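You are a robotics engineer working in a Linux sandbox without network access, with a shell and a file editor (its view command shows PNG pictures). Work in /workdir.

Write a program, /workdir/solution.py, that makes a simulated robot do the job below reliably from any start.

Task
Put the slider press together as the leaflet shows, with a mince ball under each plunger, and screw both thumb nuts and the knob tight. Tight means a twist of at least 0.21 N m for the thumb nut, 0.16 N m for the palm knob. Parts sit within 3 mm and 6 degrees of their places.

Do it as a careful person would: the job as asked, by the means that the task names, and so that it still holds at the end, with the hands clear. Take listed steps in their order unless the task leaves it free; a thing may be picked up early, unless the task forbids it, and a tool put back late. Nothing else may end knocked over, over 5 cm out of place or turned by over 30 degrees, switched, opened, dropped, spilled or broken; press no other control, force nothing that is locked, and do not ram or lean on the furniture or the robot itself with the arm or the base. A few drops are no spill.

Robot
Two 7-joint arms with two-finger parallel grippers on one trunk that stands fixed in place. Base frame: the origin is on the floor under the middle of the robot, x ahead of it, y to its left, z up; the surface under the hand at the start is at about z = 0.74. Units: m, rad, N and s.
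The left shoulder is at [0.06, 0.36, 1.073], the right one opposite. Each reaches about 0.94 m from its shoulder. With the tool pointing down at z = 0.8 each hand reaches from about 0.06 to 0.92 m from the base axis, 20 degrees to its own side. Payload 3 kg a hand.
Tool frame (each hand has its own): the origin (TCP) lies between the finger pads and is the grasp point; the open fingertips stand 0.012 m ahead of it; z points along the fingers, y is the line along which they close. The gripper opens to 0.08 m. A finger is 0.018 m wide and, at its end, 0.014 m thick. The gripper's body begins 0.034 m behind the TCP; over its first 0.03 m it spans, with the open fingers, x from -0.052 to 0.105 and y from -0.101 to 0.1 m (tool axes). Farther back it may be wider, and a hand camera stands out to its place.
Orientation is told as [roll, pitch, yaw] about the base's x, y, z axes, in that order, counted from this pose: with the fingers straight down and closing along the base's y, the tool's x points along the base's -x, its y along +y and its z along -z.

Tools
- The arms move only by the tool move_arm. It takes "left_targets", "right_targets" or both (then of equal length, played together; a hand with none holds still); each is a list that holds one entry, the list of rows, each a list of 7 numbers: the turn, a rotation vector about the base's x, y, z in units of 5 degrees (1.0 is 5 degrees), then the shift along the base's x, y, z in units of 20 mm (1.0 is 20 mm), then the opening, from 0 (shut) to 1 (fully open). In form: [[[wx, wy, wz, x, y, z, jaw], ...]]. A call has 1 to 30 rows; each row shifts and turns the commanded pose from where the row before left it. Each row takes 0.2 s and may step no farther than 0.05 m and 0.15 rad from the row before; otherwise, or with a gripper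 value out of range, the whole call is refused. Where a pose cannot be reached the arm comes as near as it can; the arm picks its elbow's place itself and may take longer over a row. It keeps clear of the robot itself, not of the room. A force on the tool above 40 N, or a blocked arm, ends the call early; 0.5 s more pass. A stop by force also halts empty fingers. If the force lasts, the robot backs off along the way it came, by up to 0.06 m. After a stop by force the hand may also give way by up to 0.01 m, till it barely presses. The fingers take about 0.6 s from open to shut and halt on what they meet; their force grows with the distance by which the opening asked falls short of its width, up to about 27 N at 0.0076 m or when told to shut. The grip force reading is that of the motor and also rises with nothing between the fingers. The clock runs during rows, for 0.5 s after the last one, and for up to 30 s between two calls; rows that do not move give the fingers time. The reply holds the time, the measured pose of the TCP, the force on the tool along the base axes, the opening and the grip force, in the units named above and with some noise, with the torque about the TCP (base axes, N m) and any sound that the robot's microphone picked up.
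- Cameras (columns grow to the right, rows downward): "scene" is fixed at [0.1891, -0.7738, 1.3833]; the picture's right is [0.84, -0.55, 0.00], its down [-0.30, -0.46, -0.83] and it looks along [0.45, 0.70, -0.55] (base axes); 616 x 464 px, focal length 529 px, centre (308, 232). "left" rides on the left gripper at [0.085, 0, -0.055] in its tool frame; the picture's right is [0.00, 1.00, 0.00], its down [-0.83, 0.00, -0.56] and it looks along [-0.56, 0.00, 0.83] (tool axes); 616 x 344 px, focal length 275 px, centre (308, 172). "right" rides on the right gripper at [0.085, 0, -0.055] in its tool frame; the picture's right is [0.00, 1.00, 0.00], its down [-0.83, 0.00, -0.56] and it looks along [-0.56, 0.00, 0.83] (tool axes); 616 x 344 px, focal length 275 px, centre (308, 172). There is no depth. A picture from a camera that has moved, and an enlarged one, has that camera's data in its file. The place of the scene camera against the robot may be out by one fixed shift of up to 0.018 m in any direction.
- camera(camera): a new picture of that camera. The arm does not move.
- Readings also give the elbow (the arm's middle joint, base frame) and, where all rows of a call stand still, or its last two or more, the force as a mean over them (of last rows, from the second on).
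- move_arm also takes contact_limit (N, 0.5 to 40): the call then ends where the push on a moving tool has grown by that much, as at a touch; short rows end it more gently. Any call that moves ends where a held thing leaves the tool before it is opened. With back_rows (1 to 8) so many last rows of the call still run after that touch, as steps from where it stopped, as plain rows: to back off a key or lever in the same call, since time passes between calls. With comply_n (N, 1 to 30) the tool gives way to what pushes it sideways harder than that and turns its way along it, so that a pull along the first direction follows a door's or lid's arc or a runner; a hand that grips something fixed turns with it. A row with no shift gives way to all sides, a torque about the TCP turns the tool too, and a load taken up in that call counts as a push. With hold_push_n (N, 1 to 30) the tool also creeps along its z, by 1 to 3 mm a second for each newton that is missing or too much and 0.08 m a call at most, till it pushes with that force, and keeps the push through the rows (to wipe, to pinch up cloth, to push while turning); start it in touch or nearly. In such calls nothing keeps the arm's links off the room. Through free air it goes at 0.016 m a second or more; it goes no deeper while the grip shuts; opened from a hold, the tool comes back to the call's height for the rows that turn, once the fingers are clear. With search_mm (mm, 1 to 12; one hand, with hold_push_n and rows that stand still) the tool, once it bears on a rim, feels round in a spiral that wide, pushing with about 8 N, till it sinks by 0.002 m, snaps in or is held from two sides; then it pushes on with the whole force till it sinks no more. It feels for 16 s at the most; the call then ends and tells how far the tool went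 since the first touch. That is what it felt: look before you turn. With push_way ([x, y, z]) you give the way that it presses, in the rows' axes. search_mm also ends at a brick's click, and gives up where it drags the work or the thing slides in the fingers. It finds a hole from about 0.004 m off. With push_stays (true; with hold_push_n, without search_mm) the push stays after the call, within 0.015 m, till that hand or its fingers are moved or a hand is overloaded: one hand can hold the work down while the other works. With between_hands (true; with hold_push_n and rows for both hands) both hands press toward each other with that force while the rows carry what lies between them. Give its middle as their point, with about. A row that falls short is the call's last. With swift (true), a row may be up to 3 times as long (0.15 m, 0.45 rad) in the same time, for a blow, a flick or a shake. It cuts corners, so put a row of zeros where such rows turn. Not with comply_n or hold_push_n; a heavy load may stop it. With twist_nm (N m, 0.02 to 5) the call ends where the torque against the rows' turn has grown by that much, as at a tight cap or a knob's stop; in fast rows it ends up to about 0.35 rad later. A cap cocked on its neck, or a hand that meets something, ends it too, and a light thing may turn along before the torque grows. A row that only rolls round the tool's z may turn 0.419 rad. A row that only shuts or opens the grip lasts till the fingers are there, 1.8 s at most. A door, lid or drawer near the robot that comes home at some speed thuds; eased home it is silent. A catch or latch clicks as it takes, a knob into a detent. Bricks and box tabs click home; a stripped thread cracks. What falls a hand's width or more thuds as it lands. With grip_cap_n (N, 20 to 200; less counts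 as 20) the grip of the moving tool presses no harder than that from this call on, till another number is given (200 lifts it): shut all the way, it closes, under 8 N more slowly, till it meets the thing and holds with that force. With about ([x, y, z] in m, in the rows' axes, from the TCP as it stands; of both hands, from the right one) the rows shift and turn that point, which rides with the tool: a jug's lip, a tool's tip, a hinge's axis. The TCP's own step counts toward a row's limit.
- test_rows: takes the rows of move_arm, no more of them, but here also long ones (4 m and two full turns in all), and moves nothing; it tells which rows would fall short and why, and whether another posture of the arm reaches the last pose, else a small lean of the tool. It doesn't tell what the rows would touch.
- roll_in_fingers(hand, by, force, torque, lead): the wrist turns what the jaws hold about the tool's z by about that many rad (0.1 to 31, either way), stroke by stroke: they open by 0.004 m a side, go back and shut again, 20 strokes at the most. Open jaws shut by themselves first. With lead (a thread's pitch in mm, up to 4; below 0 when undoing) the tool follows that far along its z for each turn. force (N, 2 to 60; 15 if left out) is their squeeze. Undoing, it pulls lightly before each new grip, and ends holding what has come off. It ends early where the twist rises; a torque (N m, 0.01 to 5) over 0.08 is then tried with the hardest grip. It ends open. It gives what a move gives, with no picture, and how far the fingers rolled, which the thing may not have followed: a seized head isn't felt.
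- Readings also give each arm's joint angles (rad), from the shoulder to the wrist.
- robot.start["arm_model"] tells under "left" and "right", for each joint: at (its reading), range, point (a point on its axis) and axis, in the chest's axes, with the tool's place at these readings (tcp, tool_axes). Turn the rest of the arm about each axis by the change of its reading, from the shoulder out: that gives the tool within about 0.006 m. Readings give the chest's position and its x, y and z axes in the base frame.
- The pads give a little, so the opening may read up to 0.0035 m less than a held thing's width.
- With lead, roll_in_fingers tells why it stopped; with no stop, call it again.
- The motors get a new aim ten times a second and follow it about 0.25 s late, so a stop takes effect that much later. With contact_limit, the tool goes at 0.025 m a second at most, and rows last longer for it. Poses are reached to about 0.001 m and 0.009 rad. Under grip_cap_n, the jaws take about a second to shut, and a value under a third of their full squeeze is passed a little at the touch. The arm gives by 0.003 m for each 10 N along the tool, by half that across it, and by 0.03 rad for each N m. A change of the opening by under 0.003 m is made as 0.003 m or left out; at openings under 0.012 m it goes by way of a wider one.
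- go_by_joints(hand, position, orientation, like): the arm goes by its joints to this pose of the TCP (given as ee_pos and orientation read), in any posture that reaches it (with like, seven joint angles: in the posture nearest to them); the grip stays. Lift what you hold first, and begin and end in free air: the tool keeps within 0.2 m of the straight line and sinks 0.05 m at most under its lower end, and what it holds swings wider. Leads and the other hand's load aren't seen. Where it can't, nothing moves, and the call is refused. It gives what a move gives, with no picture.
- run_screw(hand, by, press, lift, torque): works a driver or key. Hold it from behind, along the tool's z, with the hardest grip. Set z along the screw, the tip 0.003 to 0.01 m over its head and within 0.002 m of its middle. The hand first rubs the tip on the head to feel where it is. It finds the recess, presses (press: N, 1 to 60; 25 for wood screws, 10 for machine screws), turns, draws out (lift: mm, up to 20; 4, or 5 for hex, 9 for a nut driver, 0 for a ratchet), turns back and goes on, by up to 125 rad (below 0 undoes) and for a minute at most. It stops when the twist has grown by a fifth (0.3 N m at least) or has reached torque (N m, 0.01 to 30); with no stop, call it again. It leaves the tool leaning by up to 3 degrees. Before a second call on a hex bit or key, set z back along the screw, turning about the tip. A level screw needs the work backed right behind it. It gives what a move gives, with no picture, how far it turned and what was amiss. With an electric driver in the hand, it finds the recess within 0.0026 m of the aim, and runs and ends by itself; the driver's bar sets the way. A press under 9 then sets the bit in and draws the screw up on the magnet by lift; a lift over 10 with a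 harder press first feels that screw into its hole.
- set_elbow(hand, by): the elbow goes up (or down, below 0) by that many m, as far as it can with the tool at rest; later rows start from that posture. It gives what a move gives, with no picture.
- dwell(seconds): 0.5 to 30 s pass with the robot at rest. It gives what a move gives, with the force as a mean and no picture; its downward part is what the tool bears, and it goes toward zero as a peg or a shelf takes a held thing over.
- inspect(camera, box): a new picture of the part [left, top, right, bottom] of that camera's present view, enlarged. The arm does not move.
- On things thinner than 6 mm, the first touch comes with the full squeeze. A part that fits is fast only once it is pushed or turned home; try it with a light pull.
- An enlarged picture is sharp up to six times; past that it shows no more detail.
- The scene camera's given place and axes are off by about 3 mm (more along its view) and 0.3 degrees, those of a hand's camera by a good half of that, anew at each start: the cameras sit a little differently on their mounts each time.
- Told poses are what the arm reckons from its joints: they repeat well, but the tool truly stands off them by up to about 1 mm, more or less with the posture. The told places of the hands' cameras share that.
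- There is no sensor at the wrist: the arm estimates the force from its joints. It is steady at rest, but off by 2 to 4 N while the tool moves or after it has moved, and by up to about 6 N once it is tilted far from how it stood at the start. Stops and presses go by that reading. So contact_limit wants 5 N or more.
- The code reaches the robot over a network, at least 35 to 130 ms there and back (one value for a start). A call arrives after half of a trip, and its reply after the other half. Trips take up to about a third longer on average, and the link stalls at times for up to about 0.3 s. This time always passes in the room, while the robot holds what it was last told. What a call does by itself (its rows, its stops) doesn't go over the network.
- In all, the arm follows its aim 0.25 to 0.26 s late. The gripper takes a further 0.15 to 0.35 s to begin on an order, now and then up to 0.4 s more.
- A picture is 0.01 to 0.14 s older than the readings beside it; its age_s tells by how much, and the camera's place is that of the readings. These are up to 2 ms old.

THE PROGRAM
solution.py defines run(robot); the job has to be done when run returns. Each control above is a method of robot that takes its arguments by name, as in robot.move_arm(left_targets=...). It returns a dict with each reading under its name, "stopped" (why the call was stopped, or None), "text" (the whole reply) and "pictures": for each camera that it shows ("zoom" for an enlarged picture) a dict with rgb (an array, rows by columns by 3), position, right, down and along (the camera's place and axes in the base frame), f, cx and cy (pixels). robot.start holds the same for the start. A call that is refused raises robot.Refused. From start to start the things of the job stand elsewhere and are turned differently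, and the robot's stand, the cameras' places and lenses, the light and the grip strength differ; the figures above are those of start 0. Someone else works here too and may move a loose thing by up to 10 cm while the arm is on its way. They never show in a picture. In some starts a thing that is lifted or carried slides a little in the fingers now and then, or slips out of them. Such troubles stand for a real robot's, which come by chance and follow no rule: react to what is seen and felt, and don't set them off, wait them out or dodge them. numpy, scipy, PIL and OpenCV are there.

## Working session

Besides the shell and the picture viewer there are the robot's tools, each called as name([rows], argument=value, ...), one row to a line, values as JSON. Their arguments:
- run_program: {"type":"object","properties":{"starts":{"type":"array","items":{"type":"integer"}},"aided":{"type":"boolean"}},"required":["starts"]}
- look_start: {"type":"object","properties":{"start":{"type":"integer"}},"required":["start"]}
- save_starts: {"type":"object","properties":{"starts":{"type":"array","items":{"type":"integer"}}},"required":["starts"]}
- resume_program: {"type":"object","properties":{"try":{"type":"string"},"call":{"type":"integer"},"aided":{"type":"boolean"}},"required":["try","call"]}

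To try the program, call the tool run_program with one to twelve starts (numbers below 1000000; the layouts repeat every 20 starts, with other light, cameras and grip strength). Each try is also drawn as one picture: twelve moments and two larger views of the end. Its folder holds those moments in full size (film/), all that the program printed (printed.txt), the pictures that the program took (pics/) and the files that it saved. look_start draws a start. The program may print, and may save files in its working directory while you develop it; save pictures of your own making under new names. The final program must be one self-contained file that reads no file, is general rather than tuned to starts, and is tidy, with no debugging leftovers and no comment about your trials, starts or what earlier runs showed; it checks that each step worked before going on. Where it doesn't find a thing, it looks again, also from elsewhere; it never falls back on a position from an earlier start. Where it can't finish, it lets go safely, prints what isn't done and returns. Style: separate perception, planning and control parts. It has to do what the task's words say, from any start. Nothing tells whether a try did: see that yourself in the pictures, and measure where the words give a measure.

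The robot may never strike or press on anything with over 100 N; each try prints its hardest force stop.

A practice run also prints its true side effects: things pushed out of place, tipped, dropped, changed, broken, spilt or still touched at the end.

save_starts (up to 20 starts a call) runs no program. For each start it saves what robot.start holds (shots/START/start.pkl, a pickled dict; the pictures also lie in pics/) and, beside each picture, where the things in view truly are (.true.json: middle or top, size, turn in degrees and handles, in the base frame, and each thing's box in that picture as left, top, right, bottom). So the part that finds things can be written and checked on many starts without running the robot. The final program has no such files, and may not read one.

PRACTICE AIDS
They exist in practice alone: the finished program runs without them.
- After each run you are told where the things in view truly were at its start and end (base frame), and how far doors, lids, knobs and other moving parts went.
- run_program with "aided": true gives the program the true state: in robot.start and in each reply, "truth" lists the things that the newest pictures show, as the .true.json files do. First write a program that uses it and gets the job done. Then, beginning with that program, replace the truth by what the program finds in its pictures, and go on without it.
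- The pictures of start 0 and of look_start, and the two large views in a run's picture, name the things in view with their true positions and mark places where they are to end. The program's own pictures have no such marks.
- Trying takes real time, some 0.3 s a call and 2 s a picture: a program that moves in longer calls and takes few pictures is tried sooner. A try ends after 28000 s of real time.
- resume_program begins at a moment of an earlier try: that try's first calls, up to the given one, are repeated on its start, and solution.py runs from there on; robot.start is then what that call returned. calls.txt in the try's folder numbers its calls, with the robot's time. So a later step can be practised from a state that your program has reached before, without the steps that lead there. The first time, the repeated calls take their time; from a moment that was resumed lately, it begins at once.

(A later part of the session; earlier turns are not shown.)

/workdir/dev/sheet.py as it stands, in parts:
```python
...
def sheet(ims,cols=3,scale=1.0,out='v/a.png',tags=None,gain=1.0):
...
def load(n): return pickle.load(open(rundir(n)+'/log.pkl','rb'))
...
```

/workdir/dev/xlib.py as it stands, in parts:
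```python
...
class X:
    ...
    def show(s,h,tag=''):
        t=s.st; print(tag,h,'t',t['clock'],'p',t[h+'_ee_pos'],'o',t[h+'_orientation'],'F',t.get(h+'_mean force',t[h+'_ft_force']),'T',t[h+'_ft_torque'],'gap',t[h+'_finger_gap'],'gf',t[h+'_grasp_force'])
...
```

View /workdir/v/a.png

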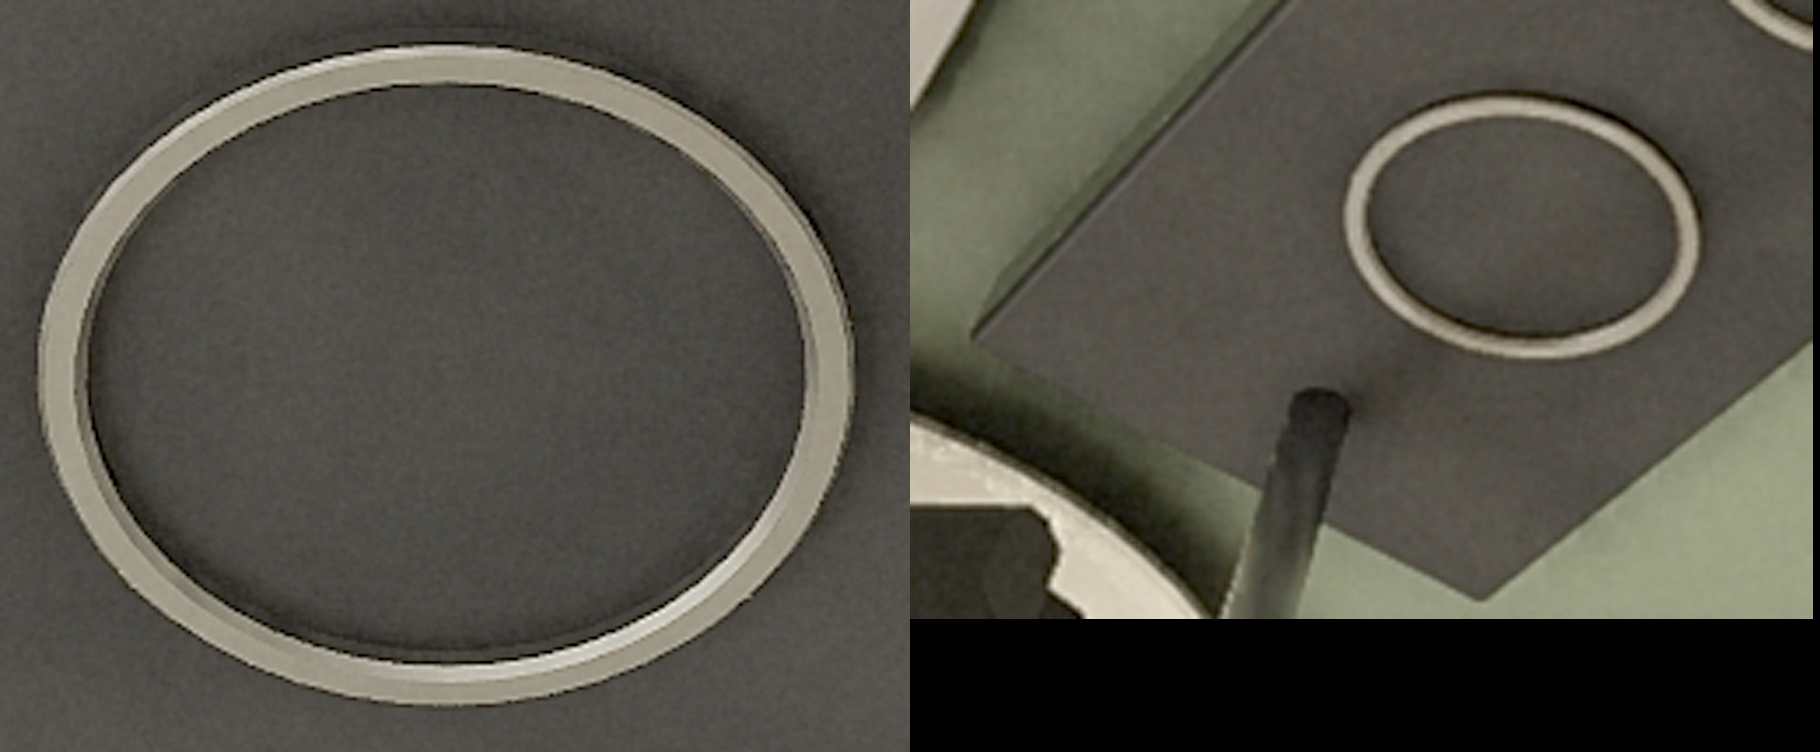

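```bash
cd /workdir; mkdir -p src; cat > src/10_head.py <<'E'
"""Puts the slider press together as its leaflet shows.

The file has five parts: the models of the parts and of the hand, perception, planning,
control, and the job's steps. Units are m, rad, N and s unless a name or a note says otherwise.
"""
from dataclasses import dataclass, field

import cv2
import numpy as np
from scipy import ndimage
from scipy.spatial.transform import Rotation

MM = 0.001
DEG = np.pi / 180
UP = np.array([0.0, 0.0, 1.0])
HANDS = ("left", "right")


# ======================================================================================
# Geometry
# ======================================================================================

def unit(v):
    v = np.asarray(v, float)
    return v / np.maximum(np.linalg.norm(v, axis=-1, keepdims=True), 1e-12)


def turn(rotvec):
    return Rotation.from_rotvec(np.asarray(rotvec, float)).as_matrix()


def rotvec_of(matrix):
    return Rotation.from_matrix(matrix).as_rotvec()


def wrap(angle, period=2 * np.pi):
    return (angle + period / 2) % period - period / 2


def heading(angle):
    return np.array([np.cos(angle), np.sin(angle), 0.0])


def shortest_turn(a, b):
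    """The rotation that takes direction a to direction b."""
    axis = np.cross(a, b)
    if np.linalg.norm(axis) < 1e-9:
        axis = np.cross(a, [0.6, 0.8, 0.0] if abs(a[2]) > 0.5 else UP)
    return turn(unit(axis) * np.arccos(np.clip(np.dot(a, b), -1, 1)))


class Pose:
    """A place p and a rotation R."""

    def __init__(self, p=(0.0, 0.0, 0.0), R=None):
        self.p = np.array(p, float)
        self.R = np.eye(3) if R is None else np.array(R, float)

    def __matmul__(self, other):
        return Pose(self.p + self.R @ other.p, self.R @ other.R)

    def inverse(self):
        return Pose(-self.R.T @ self.p, self.R.T)

    def apply(self, points):
        return np.asarray(points, float) @ self.R.T + self.p

    def local(self, points):
        return (np.asarray(points, float) - self.p) @ self.R

    def shifted(self, by):
        return Pose(self.p + by, self.R)

    def raised(self, by):
        return self.shifted(by * UP)

    def at_height(self, z):
        return Pose([self.p[0], self.p[1], z], self.R)

    def twisted(self, twist):
        """Shifted by twist[:3] and turned about its own origin by twist[3:], in outer axes."""
        return Pose(self.p + twist[:3], turn(twist[3:]) @ self.R)

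    @property
    def axis(self):
        return self.R[:, 2]

    @property
    def yaw(self):
        return np.arctan2(self.R[1, 0], self.R[0, 0])

    @property
    def tilt(self):
        return np.arccos(np.clip(self.R[2, 2], -1, 1))


def upright(x, y, z, yaw=0.0):
    return Pose([x, y, z], turn(yaw * UP))

E
cat > src/20_shapes.py <<'E'

# ======================================================================================
# Models: shapes that can tell where their edges show, from the leaflet's parts
# ======================================================================================

EDGE_STEP = 1.2 * MM
SKIN = 0.2 * MM


def line_edge(a, b, step=EDGE_STEP):
    a, b = np.asarray(a, float), np.asarray(b, float)
    count = max(2, int(np.linalg.norm(b - a) / step))
    share = (np.arange(count)[:, None] + 0.5) / count
    return a + share * (b - a), np.tile(unit(b - a), (count, 1))


def circle_edge(radius, z, centre=(0.0, 0.0), step=EDGE_STEP):
    angle = np.linspace(0, 2 * np.pi, max(24, int(2 * np.pi * radius / step)), endpoint=False)
    c, s = np.cos(angle), np.sin(angle)
    return (np.stack([centre[0] + radius * c, centre[1] + radius * s, z + 0 * c], 1),
            np.stack([-s, c, 0 * c], 1))


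def joined(edges):
    edges = list(edges) + [(np.zeros((0, 3)), np.zeros((0, 3)))]
    return np.vstack([e[0] for e in edges]), np.vstack([e[1] for e in edges])


class Lathe:
    """A turned part. Its outline runs (radius, height) in mm, up the outside and down the bore.

    creases lists the outline's corners that show as circles; smooth parts show by their rim only.
    """
    CELL = 0.1 * MM

    def __init__(self, outline, creases=(), rim=True):
        self.outline = np.array(outline, float) * MM
        self.creases = [self.outline[i] for i in creases]
        self.radius, self.height = self.outline.max(0)
        self.rim = rim
        both_sides = np.vstack([self.outline, self.outline[::-1] * [-1, 1]])
        self.pad = int(self.radius / self.CELL) + 4
        section = np.zeros((int(self.height / self.CELL) + 8, 2 * self.pad), np.uint8)
        for half in np.split(both_sides, 2):
            cv2.fillPoly(section, [np.round(half / self.CELL + [self.pad, 4]).astype(np.int32)], 1)
        self.section = cv2.erode(section, np.ones((5, 5), np.uint8))[:, self.pad:] > 0
        self.samples, self.normals = self._sample_outline()

    def _sample_outline(self):
        samples, normals = [], []
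        for a, b in zip(self.outline[:-1], self.outline[1:]):
            if b[1] > a[1]:
                count = max(2, int(np.linalg.norm(b - a) / (0.15 * MM)))
                samples.append(a + (np.arange(count)[:, None] + 0.5) / count * (b - a))
                normals.append(np.tile(unit([b[1] - a[1], a[0] - b[0]]), (count, 1)))
        return np.vstack(samples), np.vstack(normals)

    def contains(self, points):
        column = np.round(np.hypot(points[..., 0], points[..., 1]) / self.CELL).astype(int)
        row = np.round(points[..., 2] / self.CELL).astype(int) + 4
        rows, columns = self.section.shape
        return self.section[np.clip(row, 0, rows - 1), np.clip(column, 0, columns - 1)]

    def bounds(self):
        return np.array([[-self.radius, -self.radius, 0], [self.radius, self.radius, self.height]])

    def hull(self):
        return np.vstack([circle_edge(r, z, step=8 * MM)[0] for r, z in self.outline])

    def edges(self, eye):
        circles = [circle_edge(r, z) for r, z in self.creases]
        return joined(circles + ([self._rim(eye)] if self.rim else []))

    def _rim(self, eye):
        """Where the eye's rays graze the surface."""
        (r, z), (nr, nz) = self.samples.T, self.normals.T
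        cosine = (r + nz / nr * (z - eye[2])) / max(np.hypot(eye[0], eye[1]), 1e-6)
        keep = np.tile(np.abs(cosine) < 1, 2)
        half = np.arccos(np.clip(cosine, -1, 1))
        angle = (np.arctan2(eye[1], eye[0]) + np.concatenate([half, -half]))[keep]
        r, z, nr, nz = (np.tile(v, 2)[keep] for v in (r, z, nr, nz))
        points = np.stack([r * np.cos(angle), r * np.sin(angle), z], 1)
        normals = np.stack([nr * np.cos(angle), nr * np.sin(angle), nz], 1)
        spread = np.unique(np.round(points / EDGE_STEP), axis=0, return_index=True)[1]
        return points[spread], unit(np.cross(normals, points - eye))[spread]


class Slab:
    """A flat block (sizes in mm) with holes along its middle line; its top face's edges show."""

    def __init__(self, length, width, height, holes=(), hole_radius=0.0):
        self.half = np.array([length, width]) * MM / 2
        self.height = height * MM
        self.holes = [x * MM for x in holes]
        self.hole_radius = hole_radius * MM

    def contains(self, points):
        inside = np.all(np.abs(points[..., :2]) < self.half - SKIN, -1)
        return inside & (points[..., 2] > SKIN) & (points[..., 2] < self.height - SKIN)

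    def bounds(self):
        return np.array([[*-self.half, 0], [*self.half, self.height]])

    def hull(self):
        return box_corners(self.bounds())

    def edges(self, eye):
        corners = [[*(self.half * s), self.height] for s in ((1, 1), (-1, 1), (-1, -1), (1, -1))]
        return joined([line_edge(corners[i - 1], corners[i], 2.5 * EDGE_STEP) for i in range(4)]
                      + [circle_edge(self.hole_radius, self.height, (x, 0), EDGE_STEP / 2)
                         for x in self.holes])


def box_corners(bounds):
    return np.array([[x, y, z] for x in bounds[:, 0] for y in bounds[:, 1] for z in bounds[:, 2]])


def ray_meets(shape, points, eye):
    """Which of the rays from the points to the eye pass through the shape (all in its frame)."""
    low, high = shape.bounds()
    way = unit(eye - points)
    way = np.where(np.abs(way) < 1e-9, 1e-9, way)
    a, b = (low - points) / way, (high - points) / way
    near, far = np.maximum(np.minimum(a, b).max(1), 0), np.maximum(a, b).min(1)
    crossing = np.flatnonzero(far > near)
    meets = np.zeros(len(points), bool)
    if len(crossing):
        along = np.linspace(near[crossing], far[crossing], 48, axis=1)
        probes = points[crossing, None] + along[..., None] * way[crossing, None]
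        meets[crossing] = shape.contains(probes).any(1)
    return meets


class Body:
    """Shapes fixed to one another, each at its offset. Masks only hide what lies behind them."""

    def __init__(self, members, masks=()):
        self.members = [(shape, np.array(offset, float)) for shape, offset in members]
        self.masks = [(shape, np.array(offset, float)) for shape, offset in masks]

    def hull(self):
        return np.vstack([shape.hull() + offset for shape, offset in self.members])

    def hides(self, points, eye):
        hidden = np.zeros(len(points), bool)
        for shape, offset in self.members + self.masks:
            hidden |= ray_meets(shape, points - offset, eye - offset)
        return hidden

    def visible_edges(self, eye):
        found = [(shape.edges(eye - offset), offset) for shape, offset in self.members]
        points, tangents = joined((p + offset, t) for (p, t), offset in found)
        seen = ~self.hides(points, eye)
        return points[seen], tangents[seen]


def alone(shape):
    return Body([(shape, (0, 0, 0))])


def rod(radius, height):
    return Lathe([(0, 0), (radius, 0), (radius, height), (0, height)])

E
cat > src/40_edges.py <<'E'

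# ======================================================================================
# Perception: pictures, and fitting a model's edges to them
# ======================================================================================

class View:
    """One picture with its camera. camera.R has the columns right, down and along."""

    def __init__(self, picture, correction=None, tool=None, gap=0.08):
        axes = np.stack([picture["right"], picture["down"], picture["along"]], 1)
        self.told = Pose(picture["position"], Rotation.from_matrix(axes).as_matrix())
        self.camera = self.told @ (correction or Pose())
        self.f = float(picture["f"])
        self.centre = np.array([picture["cx"], picture["cy"]], float) - 0.5
        self.rgb = np.asarray(picture["rgb"])
        self.tool = tool
        self.covered = np.zeros(self.rgb.shape[:2], np.uint8)
        self._tones = {}
        if tool is not None:
            for hull in finger_hulls(gap):
                self.cover(self.nominal_pixels(tool.apply(hull)))

    @property
    def eye(self):
        return self.camera.p

    def nominal_pixels(self, points):
        local = self.camera.local(points)
        return self.centre + self.f * local[..., :2] / np.maximum(local[..., 2:], 0.01)

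    def project(self, points):
        """Pixel indices and depths of points."""
        return self.nominal_pixels(points), self.camera.local(points)[..., 2]

    def rays(self, pixels):
        flat = (np.asarray(pixels, float) - self.centre) / self.f
        return np.concatenate([flat, np.ones(flat.shape[:-1] + (1,))], -1) @ self.camera.R.T

    def on_plane(self, pixels, z):
        rays = self.rays(pixels)
        return self.eye + rays * (z - self.eye[2]) / np.minimum(rays[..., 2:], -1e-3)

    def cover(self, pixels):
        """Marks the convex patch round these pixels as hidden."""
        outline = cv2.convexHull(np.clip(np.round(pixels), -8000, 8000).astype(np.int32))
        cv2.fillConvexPoly(self.covered, outline, 1)

    def shows(self, pixels, border=2):
        height, width = self.covered.shape
        u, v = np.moveaxis(np.round(pixels).astype(int), -1, 0)
        inside = (u >= border) & (u < width - border) & (v >= border) & (v < height - border)
        return inside & (self.covered[np.clip(v, 0, height - 1), np.clip(u, 0, width - 1)] == 0)

    def tones(self, blur):
        """The picture on a scale where an edge in the shade counts nearly as one in the light."""
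        if blur not in self._tones:
            smooth = cv2.GaussianBlur(self.rgb.astype(np.float32), (0, 0), blur)
            self._tones[blur] = np.log(smooth + 25)
        return self._tones[blur]


def sample(image, pixels, how=cv2.INTER_LINEAR):
    pixels = pixels.astype(np.float32)
    return cv2.remap(image, pixels[..., 0], pixels[..., 1], how, borderMode=cv2.BORDER_REPLICATE)


class EdgeHits:
    """For each visible edge point of a body: the picture's edges across it, within reach.

    offsets are in m at the point's depth, and slopes tells how a point's shift changes them.
    """
    KEPT = 6
    HALF_STRENGTH = 0.035

    def __init__(self, view, body, pose, reach):
        points, tangents = body.visible_edges(pose.local(view.eye))
        points, tangents = pose.apply(points), tangents @ pose.R.T
        pixels, depths = view.project(points)
        seen = view.shows(pixels) & (depths > 0.03)
        self.view, self.points = view, points[seen]
        self.pixels, depths, tangents = pixels[seen], depths[seen], tangents[seen]
        along = unit(view.project(self.points + 1e-5 * tangents)[0] - self.pixels)
        self.across = np.stack([-along[:, 1], along[:, 0]], 1)
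        self.pixel_size = depths / view.f
        lean = np.sum(self.across * (self.pixels - view.centre), 1) / view.f
        self.slopes = np.column_stack([self.across, -lean]) @ view.camera.R.T
        self.offsets = self.strengths = np.zeros((0, self.KEPT))
        if len(self.points):
            self._search(along, reach)

    def _search(self, along, reach):
        size = np.median(self.pixel_size)
        span = int(np.clip(reach / size, 4, 90))
        steps = np.arange(-span, span + 0.25, 0.5)
        lines = self.pixels[:, None] + steps[None, :, None] * self.across[:, None]
        tones = self.view.tones(0.8)
        beside = np.clip(0.3 * MM / size, 0.7, 2.0) * along[:, None]
        profile = sum(sample(tones, lines + k * beside, cv2.INTER_CUBIC) for k in (-1, 0, 1)) / 3
        slope = np.sqrt(np.mean((profile[:, 2:] - profile[:, :-2]) ** 2, -1))
        before, middle, after = slope[:, :-2], slope[:, 1:-1], slope[:, 2:]
        peak = (middle > before) & (middle >= after) & self.view.shows(lines[:, 2:-2], 1)
        fine = 0.25 * (before - after) / np.minimum(before - 2 * middle + after, -1e-9)
        strength = np.where(peak, middle ** 2 / (middle ** 2 + self.HALF_STRENGTH ** 2), 0)
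        strength *= 0.7 + 0.3 * middle / (middle.max(1, keepdims=True) + 1e-9)
        best = np.argsort(-strength, 1)[:, :self.KEPT]
        offsets = steps[2:-2] + np.clip(fine, -0.25, 0.25)
        self.offsets = np.take_along_axis(offsets, best, 1) * self.pixel_size[:, None]
        self.strengths = np.take_along_axis(strength, best, 1)

    def twist_slopes(self, origin):
        """How the offsets change with a twist (shift, turn) of the body about origin."""
        return np.hstack([self.slopes, np.cross(self.points - origin, self.slopes)])


def best_shift(hits, slopes, reach):
    """The shift along two directions at which most edge points meet an edge, and its score."""
    offsets, strengths = (np.vstack([getattr(h, n) for h in hits]) for n in ("offsets", "strengths"))
    thin = slice(None, None, max(1, len(slopes) // 250))
    width = max(reach / 10, np.median(np.concatenate([h.pixel_size for h in hits])) * 0.7)
    line = np.arange(-reach, reach + 1e-9, width)
    grid = np.stack(np.meshgrid(line, line), -1).reshape(-1, 2)
    misses = offsets[None, thin] - (grid @ slopes[thin].T)[..., None]
    scores = (strengths[thin] * np.exp(-0.5 * (misses / width) ** 2)).max(2).mean(1)
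    return grid[np.argmax(scores)]


def solve_edges(hits, slopes, spreads, past, widths):
    """Robust least squares for the parameters' step; each width narrows the choice of edges.

    spreads are the parameters' prior spreads and past how far they have gone already.
    Returns the step and the share of the edge points that then lie on an edge.
    """
    offsets, strengths = (np.vstack([getattr(h, n) for h in hits]) for n in ("offsets", "strengths"))
    grain = np.concatenate([h.pixel_size for h in hits])
    rows, step = np.arange(len(slopes)), np.zeros(len(spreads))
    for width in widths:
        width = np.maximum(width, 0.6 * grain)
        for _ in range(3):
            misses = offsets - (slopes @ step)[:, None]
            fits = strengths * np.exp(-0.5 * (misses / width[:, None]) ** 2)
            choice = fits.argmax(1)
            weights = fits[rows, choice] / (3 * width) ** 2
            normal = slopes.T @ (weights[:, None] * slopes) + np.diag(spreads ** -2.0)
            pull = slopes.T @ (weights * offsets[rows, choice]) - past / spreads ** 2
            step = np.linalg.solve(normal, pull)
    near = np.abs(offsets - (slopes @ step)[:, None]) < np.maximum(0.35 * MM, grain)[:, None]
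    return step, float(np.mean((strengths * near).max(1)))


@dataclass
class Fit:
    pose: Pose
    support: float
    count: int


SLIDE = np.eye(6)[:2]
SLIDE_AND_LIFT = np.eye(6)[:3]
SLIDE_AND_YAW = np.eye(6)[[0, 1, 5]]


def fit_body(views, body, pose, twists=SLIDE, spreads=None, reach=4 * MM):
    """Moves the body by the given twists till its edges lie on the pictures' edges.

    The first two twists are searched over the whole reach first.
    """
    twists = np.asarray(twists, float)
    spreads = np.full(len(twists), 0.05) if spreads is None else np.asarray(spreads, float)
    past, support = np.zeros(len(twists)), 0.0
    for stage, (span, widths) in enumerate([(1.5 * reach, None),
                                            (max(reach / 2, 2 * MM), [0.8 * MM, 0.5 * MM, 0.3 * MM]),
                                            (1.2 * MM, [0.3 * MM, 0.2 * MM, 0.12 * MM])]):
        hits = [EdgeHits(view, body, pose, span) for view in views]
        slopes = np.vstack([h.twist_slopes(pose.p) for h in hits]) @ twists.T
        if len(slopes) < 15:
            return Fit(pose, 0.0, len(slopes))
        if stage == 0:
            step = np.concatenate([best_shift(hits, slopes[:, :2], reach), np.zeros(len(twists) - 2)])
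        else:
            step, support = solve_edges(hits, slopes, spreads, past, widths)
        past += step
        pose = pose.twisted(step @ twists)
    return Fit(pose, support, len(slopes))


def calibrate(views, body, pose):
    """Finds how the camera sits on its mount, from views of one upright body from several sides.

    Returns the camera's correction and the body's fit.
    """
    twists = np.eye(6)[[0, 1, 2, 5]]
    spreads = np.array([0.05, 0.05, 0.4 * MM, 0.3] + [2 * MM] * 3 + [0.2 * DEG] * 3)
    poses = [fit_body([view], body, pose, SLIDE_AND_YAW, reach=8 * MM).pose for view in views]
    past, correction, support = np.zeros(10), Pose(), 0.0
    for widths in (None, [0.5 * MM, 0.3 * MM], [0.3 * MM, 0.15 * MM]):
        hits = [EdgeHits(view, body, pose if widths else own, 2 * MM) for view, own in zip(views, poses)]
        if widths is None:
            for h, own in zip(hits, poses):
                moved = own.apply(pose.local(h.points)) - h.points
                h.offsets = h.offsets * 0 + np.sum(h.slopes * moved, 1)[:, None]
        slopes = np.vstack([np.hstack([h.twist_slopes(pose.p) @ twists.T,
                                       -h.twist_slopes(h.view.eye) @ np.kron(np.eye(2), h.view.camera.R)])
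                            for h in hits])
        step, support = solve_edges(hits, slopes, spreads, past, widths or [5 * MM, 1 * MM])
        past += step
        pose = pose.twisted(step[:4] @ twists)
        correction = correction @ Pose(step[4:7], turn(step[7:]))
        for view in views:
            view.camera = view.told @ correction
    return correction, Fit(pose, support, len(slopes))

E
cat > src/30_parts.py <<'E'

TABLE_Z = 0.74
BASE_TOP = 16 * MM
SEAT_PITCH = 80 * MM
POST_X = 136 * MM

PLATE = Slab(320, 100, 16)
SEAT = Lathe([(23.1, 0), (26.3, 0), (26.3, 2.5), (25.8, 3), (23.9, 3), (23.1, 2.2), (23.1, 0)],
             creases=(2, 3, 4, 5), rim=False)
POST = Lathe([(0, 0), (5, 0), (5, 119), (4, 120), (4, 138), (3, 139), (0, 139)])
BASE = Body([(PLATE, (0, 0, 0))] + [(SEAT, (k * SEAT_PITCH, 0, BASE_TOP)) for k in (-1, 0, 1)]
            + [(POST, (k * POST_X, 0, BASE_TOP)) for k in (-1, 1)])


def finger_hulls(gap):
    """Convex pieces, in the tool's frame, that together cover the fingers with a small margin."""
    pad = box_corners(np.array([[-11, -2, -8], [11, 16.5, 14]]))
    shank = np.vstack([box_corners(np.array([[-12, 8, -9], [12, 18, -5]])),
                       box_corners(np.array([[-13, 14, -36], [13, 30, -26]]))])
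    return [(piece * MM + [0, gap / 2, 0]) * [1, side, 1] for piece in (pad, shank) for side in (1, -1)]

E
cat > dev/lib.py <<'E'
import glob,sys,os
sys.path.insert(0,'/workdir/dev')
from sheet import *
import sheet as _s
_src=''.join(open(f).read() for f in sorted(glob.glob('/workdir/src/*.py')))
open('/workdir/dev/_sol.py','w').write(_src)
from _sol import *
np.set_printoptions(precision=4,suppress=True,linewidth=160)
def mkview(l,corr=None):
    h=l['hand']
    if h=='scene': return View(l['pic'])
    return View(l['pic'],corr,Pose(*l['poses'][h]),l['gap'][h])
def overlay(view,items,scale=1,gain=1.3,crop=None,mask=True):
    im=(255*(view.rgb/255.)**(1/gain)).astype(np.uint8)
    if mask: im[view.covered>0,2]=np.minimum(255,im[view.covered>0,2].astype(int)+50)
    im=cv2.resize(im,None,fx=scale,fy=scale,interpolation=cv2.INTER_CUBIC)
    for body,pose in items:
        p,_=body.visible_edges(pose.local(view.eye)); uv=view.project(pose.apply(p))[0]
        for u,v in uv:
            u,v=int((u+.5)*scale),int((v+.5)*scale)
            if 0<=u<im.shape[1] and 0<=v<im.shape[0]: im[v,u]=(255,0,0)
    return im
E
python3 - <<'E'
import sys; sys.path.insert(0,'dev')
from lib import *
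import time
L=load('5:7'); t=[t for t in L[0]['truth'] if t['name']=='press base'][0]
b=upright(*t['centre'][:2],0.74,t['yaw']*DEG)
V=[mkview(l) for l in L[7:12]]
ims=[]
for v in V[:4]:
    t0=time.time(); f=fit_body([v],BASE,b,SLIDE_AND_YAW,reach=8*MM); print(f.pose.p,f.pose.yaw/DEG,f.support,f.count,time.time()-t0)
    ims.append(overlay(v,[(BASE,f.pose)],1.5))
sheet(ims,2)
E
```

```text
[ 0.5837 -0.0732  0.74  ] -97.29733597532037 0.5414782166481018 1979 0.0836033821105957
[ 0.5841 -0.0733  0.74  ] -97.17523993919936 0.4466635286808014 1718 0.07892370223999023
[ 0.584  -0.0721  0.74  ] -97.32494383185787 0.6036458015441895 1862 0.06398749351501465
[ 0.5838 -0.074   0.74  ] -97.30932580855463 0.512852132320404 1711 0.07814407348632812
```

View /workdir/v/a.png

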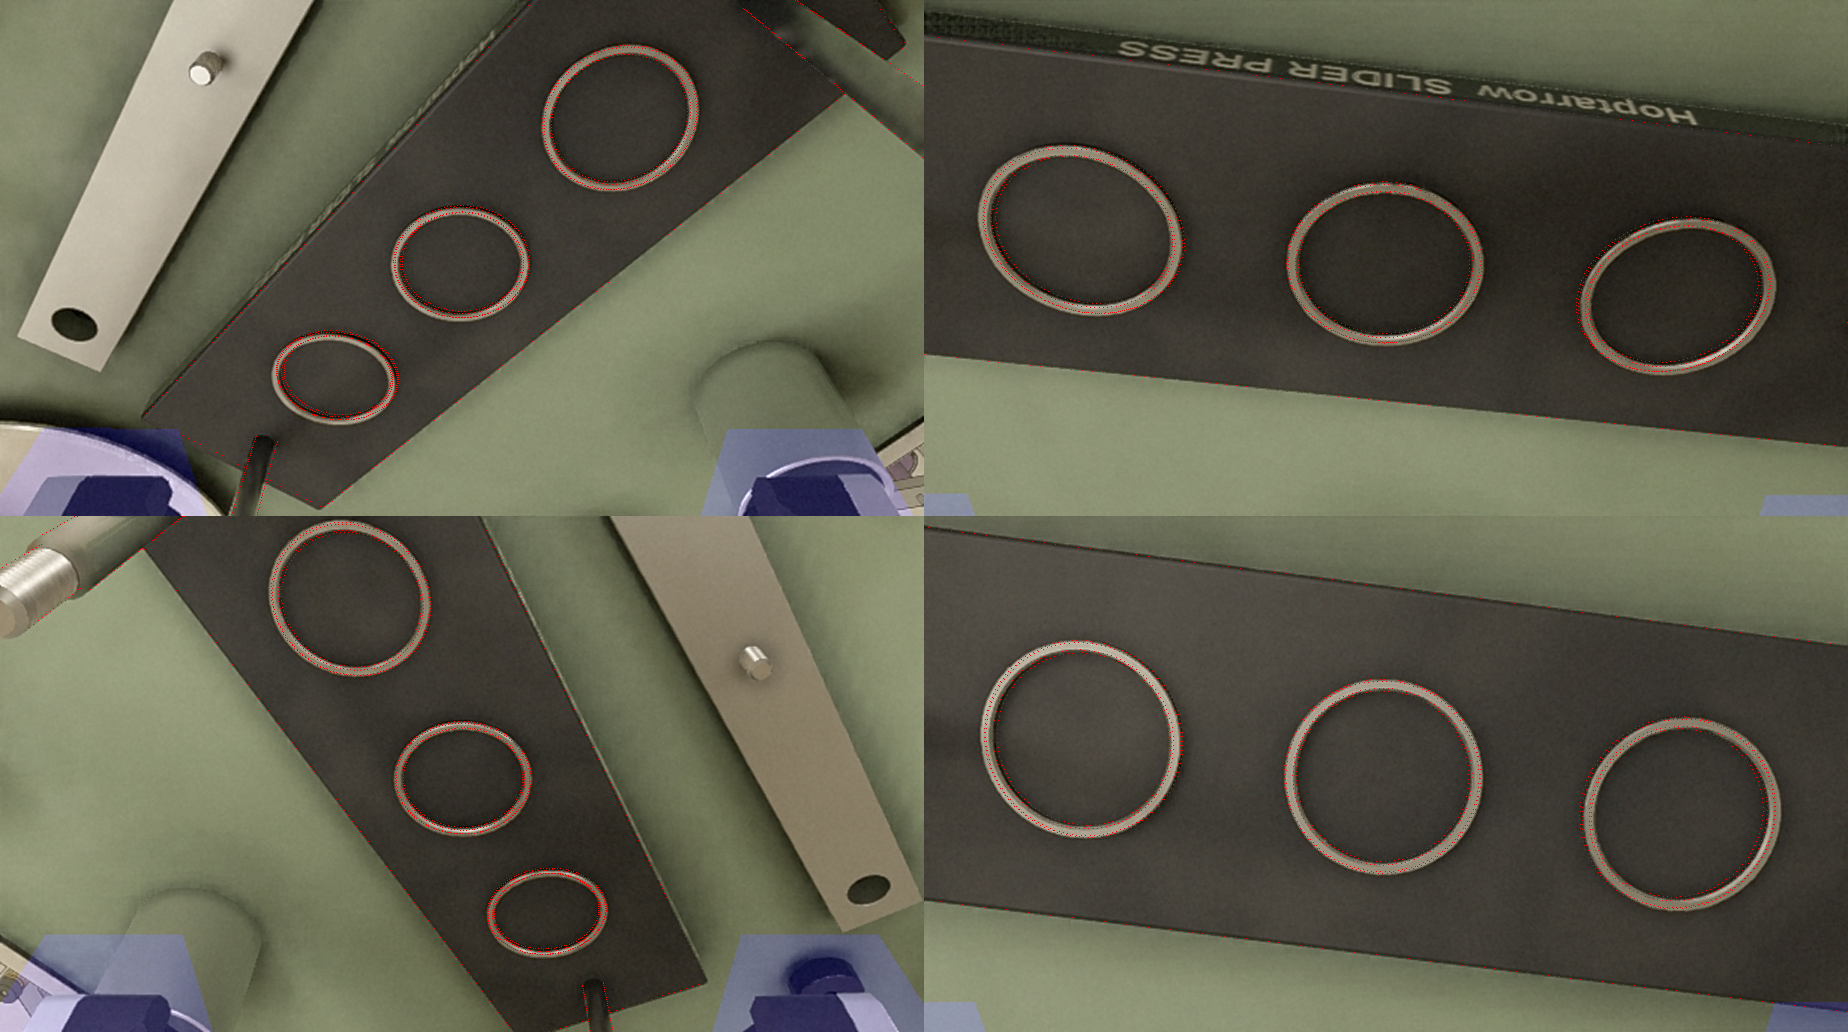

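```bash
cd /workdir
cat > dev/dims1.py <<'E'
from lib import *
import _sol
def make(pitch,top,px,sz):
    pl=Slab(320,100,top)
    return Body([(pl,(0,0,0))]+[(SEAT,(k*pitch*MM,0,sz*MM)) for k in (-1,0,1)]+[(POST,(k*px*MM,0,top*MM)) for k in (-1,1)])
par=eval(sys.argv[1])
B=make(*par); out=[]
for s in range(0,12,1):
    L=load(f'5:{s}'); t=[t for t in L[0]['truth'] if t['name']=='press base'][0]
    b=upright(*t['centre'][:2],0.74,t['yaw']*DEG)
    for o in (7,19):
        V=[mkview(l) for l in L[o:o+5]]
        c,f=calibrate(V,B,b)
        row=[]
        for sh,off in B.members:
            bb=Body([(sh,off)],B.members)
            g=fit_body(V,bb,f.pose,SLIDE_AND_LIFT if sh is not POST else SLIDE,reach=1.5*MM)
            row.append(f.pose.local(g.pose.p)*1e3)
        per=[(fit_body([v],B,f.pose,SLIDE_AND_YAW,reach=2*MM).pose.p-f.pose.p)[:2]*1e3 for v in V]
        out.append(row)
        if len(sys.argv)>2: print(s,o,np.round((f.pose.p-b.p)*1e3,1),round(f.support,2),np.round(c.p*1e3,1),np.round(rotvec_of(c.R)/DEG,2),'per view rms',np.round(np.sqrt(np.mean(np.square(per))),2))
out=np.array(out); print(np.round(np.median(out,0),2)); print(np.round(out.std(0),2))
E
python3 dev/dims1.py "(81,16,137,16)" v
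```

```text
0 7 [-0.3 -1.4  1.7] 0.71 [ 0.2 -0.4 -1.8] [-0.1  -0.11 -0.01] per view rms 0.1
0 19 [-1.1 -0.   1.5] 0.68 [ 0.8 -0.7 -2.7] [-0.13  0.03  0.19] per view rms 0.25
1 7 [ 0.5 -1.   1.6] 0.5 [ 0.4 -1.8 -4.4] [-0.02 -0.04  0.01] per view rms 0.13
1 19 [0.6 0.1 2.1] 0.65 [-0.5  0.3 -2.1] [-0.11 -0.11  0.12] per view rms 0.13
2 7 [0.3 2.6 1.7] 0.61 [-0.1 -0.6 -3. ] [-0.02  0.12 -0.11] per view rms 0.2
2 19 [-0.3  1.6  1.1] 0.46 [-0.7  0.2 -3.5] [ 0.09 -0.02  0.2 ] per view rms 0.46
3 7 [-2.6 -2.2  1.2] 0.59 [ 0.8  0.3 -1.3] [0.36 0.02 0.08] per view rms 0.11
3 19 [-0.9 -0.7  1.3] 0.59 [-1.9  0.  -4.6] [0.13 0.12 0.21] per view rms 0.18
4 7 [-0.2 -2.1  0.2] 0.46 [-0.8 -0.4  2.1] [-0.14 -0.22  0.6 ] per view rms 0.22
4 19 [-1.1 -0.6  1.4] 0.65 [ 1.  -1.9 -1.8] [-0.22 -0.09  0.2 ] per view rms 0.11
5 7 [-0.6  1.7  1.3] 0.62 [-0.4  1.  -1.6] [ 0.01 -0.17  0.04] per view rms 0.16
5 19 [-0.  -0.1  1.3] 0.58 [ 1.3  1.  -3.7] [-0.05 -0.19  0.08] per view rms 0.2
6 7 [-1.8 -2.9  1.5] 0.54 [ 0.5  0.7 -1.2] [ 0.3  -0.13 -0.03] per view rms 0.31
6 19 [-1.3 -0.6  1.2] 0.57 [-0.7 -2.4 -3.5] [ 0.19 -0.04 -0.16] per view rms 0.2
7 7 [-0.5  1.2  0.7] 0.63 [-0.3 -2.2 -0.4] [-0.14  0.15  0.23] per view rms 0.19
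7 19 [-0.1 -0.5  1.5] 0.58 [-2.4 -4.3 -3.2] [-0.14  0.07  0.34] per view rms 0.13
8 7 [-0.3 -1.5  1.3] 0.52 [-1.3 -0.5 -1.7] [0.24 0.05 0.02] per view rms 0.14
8 19 [ 0.3 -0.7  1.1] 0.48 [-0.7 -1.8 -1.9] [-0.07 -0.15 -0.09] per view rms 0.31
9 7 [ 0.6 -0.8  1.6] 0.57 [ 0.7 -0.  -3.4] [ 0.12  0.04 -0.11] per view rms 0.1
9 19 [ 0.3 -0.3  2. ] 0.71 [ 2.   0.6 -3.3] [ 0.17  0.07 -0.  ] per view rms 0.1
10 7 [ 0.3 -1.4  1.3] 0.46 [ 1.9  2.  -0.9] [-0.08 -0.08 -0.06] per view rms 0.18
10 19 [-0.9 -0.6  1. ] 0.54 [ 1.1 -1.  -0.1] [ 0.12 -0.3  -0.13] per view rms 0.16
11 7 [0.6 2.5 0.7] 0.47 [0.2 0.2 1.1] [-0.04  0.09  0.02] per view rms 0.42
11 19 [0.4 0.4 1.3] 0.64 [ 1.5 -1.2 -3.1] [-0.07  0.06 -0.02] per view rms 0.15
[[-0.05 -0.11 -0.59]
 [ 0.38 -0.01  0.45]
 [-0.   -0.07  0.45]
 [-0.32 -0.08  0.42]
 [ 0.41  0.58  0.  ]
 [-0.58  0.28  0.  ]]
[[0.65 0.27 0.58]
 [0.25 0.23 0.32]
 [0.17 0.19 0.38]
 [0.15 0.2  0.38]
 [0.36 0.36 0.  ]
 [0.4  0.4  0.  ]]
```

```bash
cd /workdir; sed -i 's/        out.append(row)/        out.append(row+[(f.pose.p-b.p)*1e3,c.p*1e3,rotvec_of(c.R)\/DEG,[f.support*10,0,0]])/' dev/dims1.py; python3 dev/dims1.py "(80.6,18,136.5,18.7)" & python3 dev/dims1.py "(80,20,136,20)" > /tmp/o2; wait; cat /tmp/o2
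```

```text
[[ 0.11 -0.02 -0.67]
 [ 0.22 -0.03  0.22]
 [ 0.   -0.01  0.18]
 [-0.17 -0.    0.17]
 [ 0.46  0.29  0.  ]
 [-0.57  0.24  0.  ]
 [ 0.16 -0.37 -0.44]
 [ 0.16 -0.23 -1.16]
 [-0.05 -0.03  0.02]
 [ 6.56  0.    0.  ]]
[[0.54 0.23 0.4 ]
 [0.63 0.33 0.25]
 [0.33 0.17 0.17]
 [0.25 0.2  0.14]
 [0.42 0.59 0.  ]
 [0.53 0.44 0.  ]
 [0.89 1.38 0.45]
 [1.15 1.37 1.63]
 [0.15 0.13 0.13]
 [0.98 0.   0.  ]]
[[-0.19  0.15 -2.01]
 [ 0.03  0.01  0.  ]
 [ 0.   -0.    0.04]
 [-0.02  0.   -0.01]
 [ 0.77  0.23  0.  ]
 [-0.95  0.24  0.  ]
 [ 0.16 -0.44 -1.42]
 [ 0.1  -0.02  0.06]
 [-0.1  -0.04  0.01]
 [ 6.62  0.    0.  ]]
[[1.22 0.95 1.14]
 [0.18 0.08 0.09]
 [0.07 0.04 0.07]
 [0.06 0.05 0.09]
 [0.27 0.31 0.  ]
 [0.29 0.34 0.  ]
 [0.8  1.33 0.4 ]
 [1.11 1.22 1.82]
 [0.15 0.13 0.11]
 [0.73 0.   0.  ]]
```

```bash
cd /workdir; python3 dev/dims1.py "(80,16,135,18)" & python3 dev/dims1.py "(80,17,135,18.5)" v > /tmp/o2; wait; cat /tmp/o2
```

```text
[[-0.06  0.11 -0.07]
 [ 0.06 -0.07  0.1 ]
 [ 0.01 -0.08  0.12]
 [-0.03 -0.03  0.08]
 [-0.08  0.19  0.  ]
 [ 0.06  0.14  0.  ]
 [ 0.09 -0.4   0.06]
 [ 0.17  0.16  0.3 ]
 [-0.04 -0.03 -0.  ]
 [ 7.32  0.    0.  ]]
[[0.41 0.07 0.26]
 [0.04 0.07 0.13]
 [0.04 0.07 0.11]
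 [0.06 0.07 0.12]
 [0.13 0.3  0.  ]
 [0.09 0.26 0.  ]
 [0.8  1.32 0.46]
 [1.11 1.15 1.98]
 [0.14 0.14 0.14]
 [0.62 0.   0.  ]]
0 7 [-0.1 -1.4 -0.5] 0.82 [ 0.4 -0.1  0.6] [-0.1  -0.14  0.01] per view rms 0.04
0 19 [-0.8 -0.2 -0.4] 0.82 [ 0.1 -0.2 -0.7] [-0.12  0.16 -0.08] per view rms 0.08
1 7 [ 0.9 -0.9 -0.2] 0.65 [ 0.5 -1.5 -2.4] [-0.06 -0.05  0.15] per view rms 0.11
1 19 [0.8 0.1 0.4] 0.77 [0.  0.7 0.3] [-0.12 -0.16 -0.05] per view rms 0.1
2 7 [ 0.4  2.9 -0.4] 0.75 [ 0.  -0.4 -0.6] [-0.04  0.14  0.11] per view rms 0.13
2 19 [ 0.   1.2 -0.1] 0.65 [-1.2  0.6 -3. ] [ 0.05  0.08 -0.22] per view rms 0.05
3 7 [-2.4 -2.1 -0.6] 0.72 [1.2 0.5 0.8] [ 0.31 -0.01 -0.02] per view rms 0.08
3 19 [-0.8 -0.8 -0.5] 0.74 [-2.2  0.1 -2.7] [0.09 0.21 0.07] per view rms 0.07
4 7 [-0.1 -1.4 -0.2] 0.64 [-0.6  0.   5.3] [-0.22 -0.19 -0.18] per view rms 0.13
4 19 [-0.7 -0.8 -0.4] 0.8 [ 1.1 -1.2  0.5] [-0.21 -0.12  0.06] per view rms 0.07
5 7 [-0.4  1.6 -0.5] 0.78 [-0.2  1.1  0.4] [-0.04 -0.21  0.03] per view rms 0.03
5 19 [-0.1  0.4 -0.5] 0.76 [ 1.8  0.7 -1.8] [-0.13 -0.2   0.28] per view rms 0.03
6 7 [-1.4 -2.5  1. ] 0.72 [1.2 0.6 1.2] [ 0.08 -0.18  0.39] per view rms 0.15
6 19 [-0.8 -0.4  0. ] 0.75 [-0.3 -1.6 -1.3] [ 0.15 -0.05 -0.01] per view rms 0.05
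7 7 [-0.1  1.2 -1.2] 0.73 [-0.1 -1.7  2.4] [-0.16  0.14  0.03] per view rms 0.19
7 19 [ 0.2 -0.3 -0.4] 0.7 [-2.1 -3.7 -0.6] [-0.11  0.05  0.25] per view rms 0.14
8 7 [ 0.5 -1.5 -0.3] 0.67 [-1.1  0.1  1. ] [ 0.18  0.02 -0.06] per view rms 0.05
8 19 [ 0.9 -0.5  0.6] 0.65 [-0.5 -0.8  0.3] [-0.15 -0.15 -0.26] per view rms 0.09
9 7 [ 0.9 -0.7 -0.1] 0.73 [ 0.6  0.2 -1.6] [ 0.06  0.07 -0.09] per view rms 0.1
9 19 [ 0.4 -0.4 -0. ] 0.83 [ 1.8  0.8 -1. ] [ 0.16  0.09 -0.01] per view rms 0.04
10 7 [ 0.7 -1.4 -0.2] 0.55 [1.9 2.2 1. ] [-0.17 -0.08 -0.06] per view rms 0.06
10 19 [-0.6 -0.1 -0.4] 0.7 [ 1.2 -0.9  2.3] [ 0.02 -0.24  0.01] per view rms 0.08
11 7 [0.4 2.6 0.1] 0.68 [0.2 0.1 4.3] [-0.16  0.13 -0.03] per view rms 0.13
11 19 [ 0.4  0.4 -0.6] 0.77 [ 1.4 -0.8 -0.8] [-0.06  0.11 -0.06] per view rms 0.15
[[ 0.07  0.15 -0.49]
 [ 0.05 -0.03  0.14]
 [ 0.   -0.05  0.19]
 [-0.03  0.    0.12]
 [-0.1   0.21  0.  ]
 [ 0.07  0.21  0.  ]
 [-0.03 -0.41 -0.31]
 [ 0.13  0.04  0.27]
 [-0.06 -0.03 -0.01]
 [ 7.33  0.    0.  ]]
[[0.41 0.08 0.28]
 [0.04 0.05 0.09]
 [0.02 0.03 0.07]
 [0.04 0.05 0.1 ]
 [0.14 0.3  0.  ]
 [0.1  0.28 0.  ]
 [0.8  1.32 0.43]
 [1.1  1.16 1.98]
 [0.14 0.14 0.15]
 [0.65 0.   0.  ]]
```

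```bash
cd /workdir
python3 - <<'E'
s=open('src/30_parts.py').read()
s=s.replace("POST_X = 136","POST_X = 135").replace("(26.3, 2.5), (25.8, 3), (23.9, 3), (23.1, 2.2)","(26.3, 4.5), (25.8, 5), (23.9, 5), (23.1, 4.2)")
open('src/30_parts.py','w').write(s)
s=open('src/40_edges.py').read()
s=s.replace("0.05, 0.05, 0.4 * MM, 0.3","0.05, 0.05, 1 * MM, 0.3")
open('src/40_edges.py','w').write(s)
E
cat > dev/col.py <<'E'
from lib import *
import collections
def table_colour(v):
    H,W=v.rgb.shape[:2]
    uv=np.stack(np.meshgrid(np.arange(0,W,3),np.arange(0,H,3)),-1).reshape(-1,2)
    X=v.on_plane(uv,0.74); ok=(X[:,0]>0.3)&(X[:,0]<0.9)&(abs(X[:,1])<0.55)&v.shows(uv)
    c=np.log(cv2.GaussianBlur(v.rgb.astype(np.float32),(0,0),1)[uv[ok,1],uv[ok,0]]+4)
    g=c[:,1]-(c[:,0]+c[:,2])/2
    return np.median(c[g>np.percentile(g,50)],0)
S=collections.defaultdict(list)
ims=[]
for s in range(12):
    L=load(f'5:{s}'); tc=[]
    for l in L:
        if l['tag']!='survey': continue
        v=mkview(l); t=table_colour(v); tc.append(t)
        im=np.log(cv2.GaussianBlur(v.rgb.astype(np.float32),(0,0),1)+4)-t
        F=np.stack([im[...,0]-im[...,1],im[...,2]-im[...,1],im.mean(2)],-1)
        if s in (1,4,10) and len(tc) in (5,8): ims+= [np.clip(128+F[...,[k,k,k]]*g,0,255).astype(np.uint8) for k,g in ((0,250),(1,250),(2,100))]
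        for th in l['truth']:
            c=np.array(th['centre']); n=th['name']
            off={'lifter disc':[0,0,.006],'mince ball':[0,0,0],'plunger':[0,0,0],'press bar':[0,0.06,0],'press base':[0.04,0,-0.061],'guide bush':[0.0,0.01,0.01],'mould ring':[0.0,0.0285,0.033]}.get(n)
            if off is None: continue
            uv=v.project(c+off)[0]
            if v.shows(uv[None],6)[0]: S[n].append(F[int(round(uv[1])),int(round(uv[0]))])
    print(s,np.exp(np.array(tc)[[0,3,6,9]]).round().astype(int).tolist())
for n,a in S.items():
    print(n,len(a)); print(np.percentile(a,[3,25,50,75,97],axis=0).T.round(2))
sheet(ims,3,0.8)
E
python3 dev/col.py
```

```text
0 [[89, 94, 68], [80, 84, 60], [85, 92, 69], [77, 83, 61]]
1 [[118, 128, 100], [104, 113, 88], [116, 123, 96], [113, 120, 92]]
2 [[98, 104, 71], [81, 85, 58], [98, 102, 72], [88, 92, 63]]
3 [[106, 111, 85], [101, 105, 80], [116, 117, 87], [123, 124, 92]]
4 [[87, 87, 60], [82, 83, 57], [78, 83, 57], [92, 98, 68]]
5 [[80, 89, 68], [73, 80, 60], [72, 79, 59], [74, 81, 60]]
6 [[117, 119, 87], [112, 113, 82], [92, 100, 74], [95, 103, 77]]
7 [[90, 95, 68], [85, 89, 63], [88, 96, 70], [75, 83, 59]]
8 [[76, 79, 55], [68, 71, 49], [91, 100, 74], [83, 92, 66]]
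9 [[84, 88, 61], [78, 80, 55], [88, 90, 65], [76, 79, 56]]
10 [[82, 90, 66], [74, 81, 58], [81, 89, 67], [75, 82, 61]]
11 [[73, 78, 55], [63, 67, 47], [93, 97, 67], [83, 87, 59]]
plunger 240
[[ 0.45  0.53  0.57  0.6   0.64]
 [ 0.8   0.92  0.98  1.02  1.1 ]
 [-1.11 -0.73 -0.5  -0.34  0.03]]
mould ring 232
[[ 0.02  0.08  0.1   0.12  0.14]
 [-0.04  0.05  0.1   0.13  0.19]
 [-0.62 -0.09  0.04  0.16  0.35]]
lifter disc 205
[[0.11 0.13 0.14 0.14 0.16]
 [0.1  0.13 0.14 0.16 0.18]
 [0.43 0.56 0.61 0.69 0.8 ]]
press bar 89
[[ 0.11  0.13  0.15  0.16  0.18]
 [ 0.04  0.09  0.12  0.16  0.22]
 [-0.14 -0.03  0.22  0.38  0.7 ]]
press base 110
[[ 0.08  0.11  0.12  0.14  0.16]
 [ 0.12  0.16  0.18  0.19  0.23]
 [-1.24 -1.02 -0.89 -0.8  -0.59]]
mince ball 200
[[ 0.38  0.47  0.52  0.56  0.67]
 [-0.51 -0.36 -0.29 -0.22 -0.14]
 [-0.3   0.08  0.24  0.32  0.5 ]]
guide bush 63
[[ 0.19  0.37  0.42  0.48  0.53]
 [-1.46 -1.26 -1.07 -0.84 -0.5 ]
 [-0.89 -0.66 -0.47 -0.15  0.71]]
```

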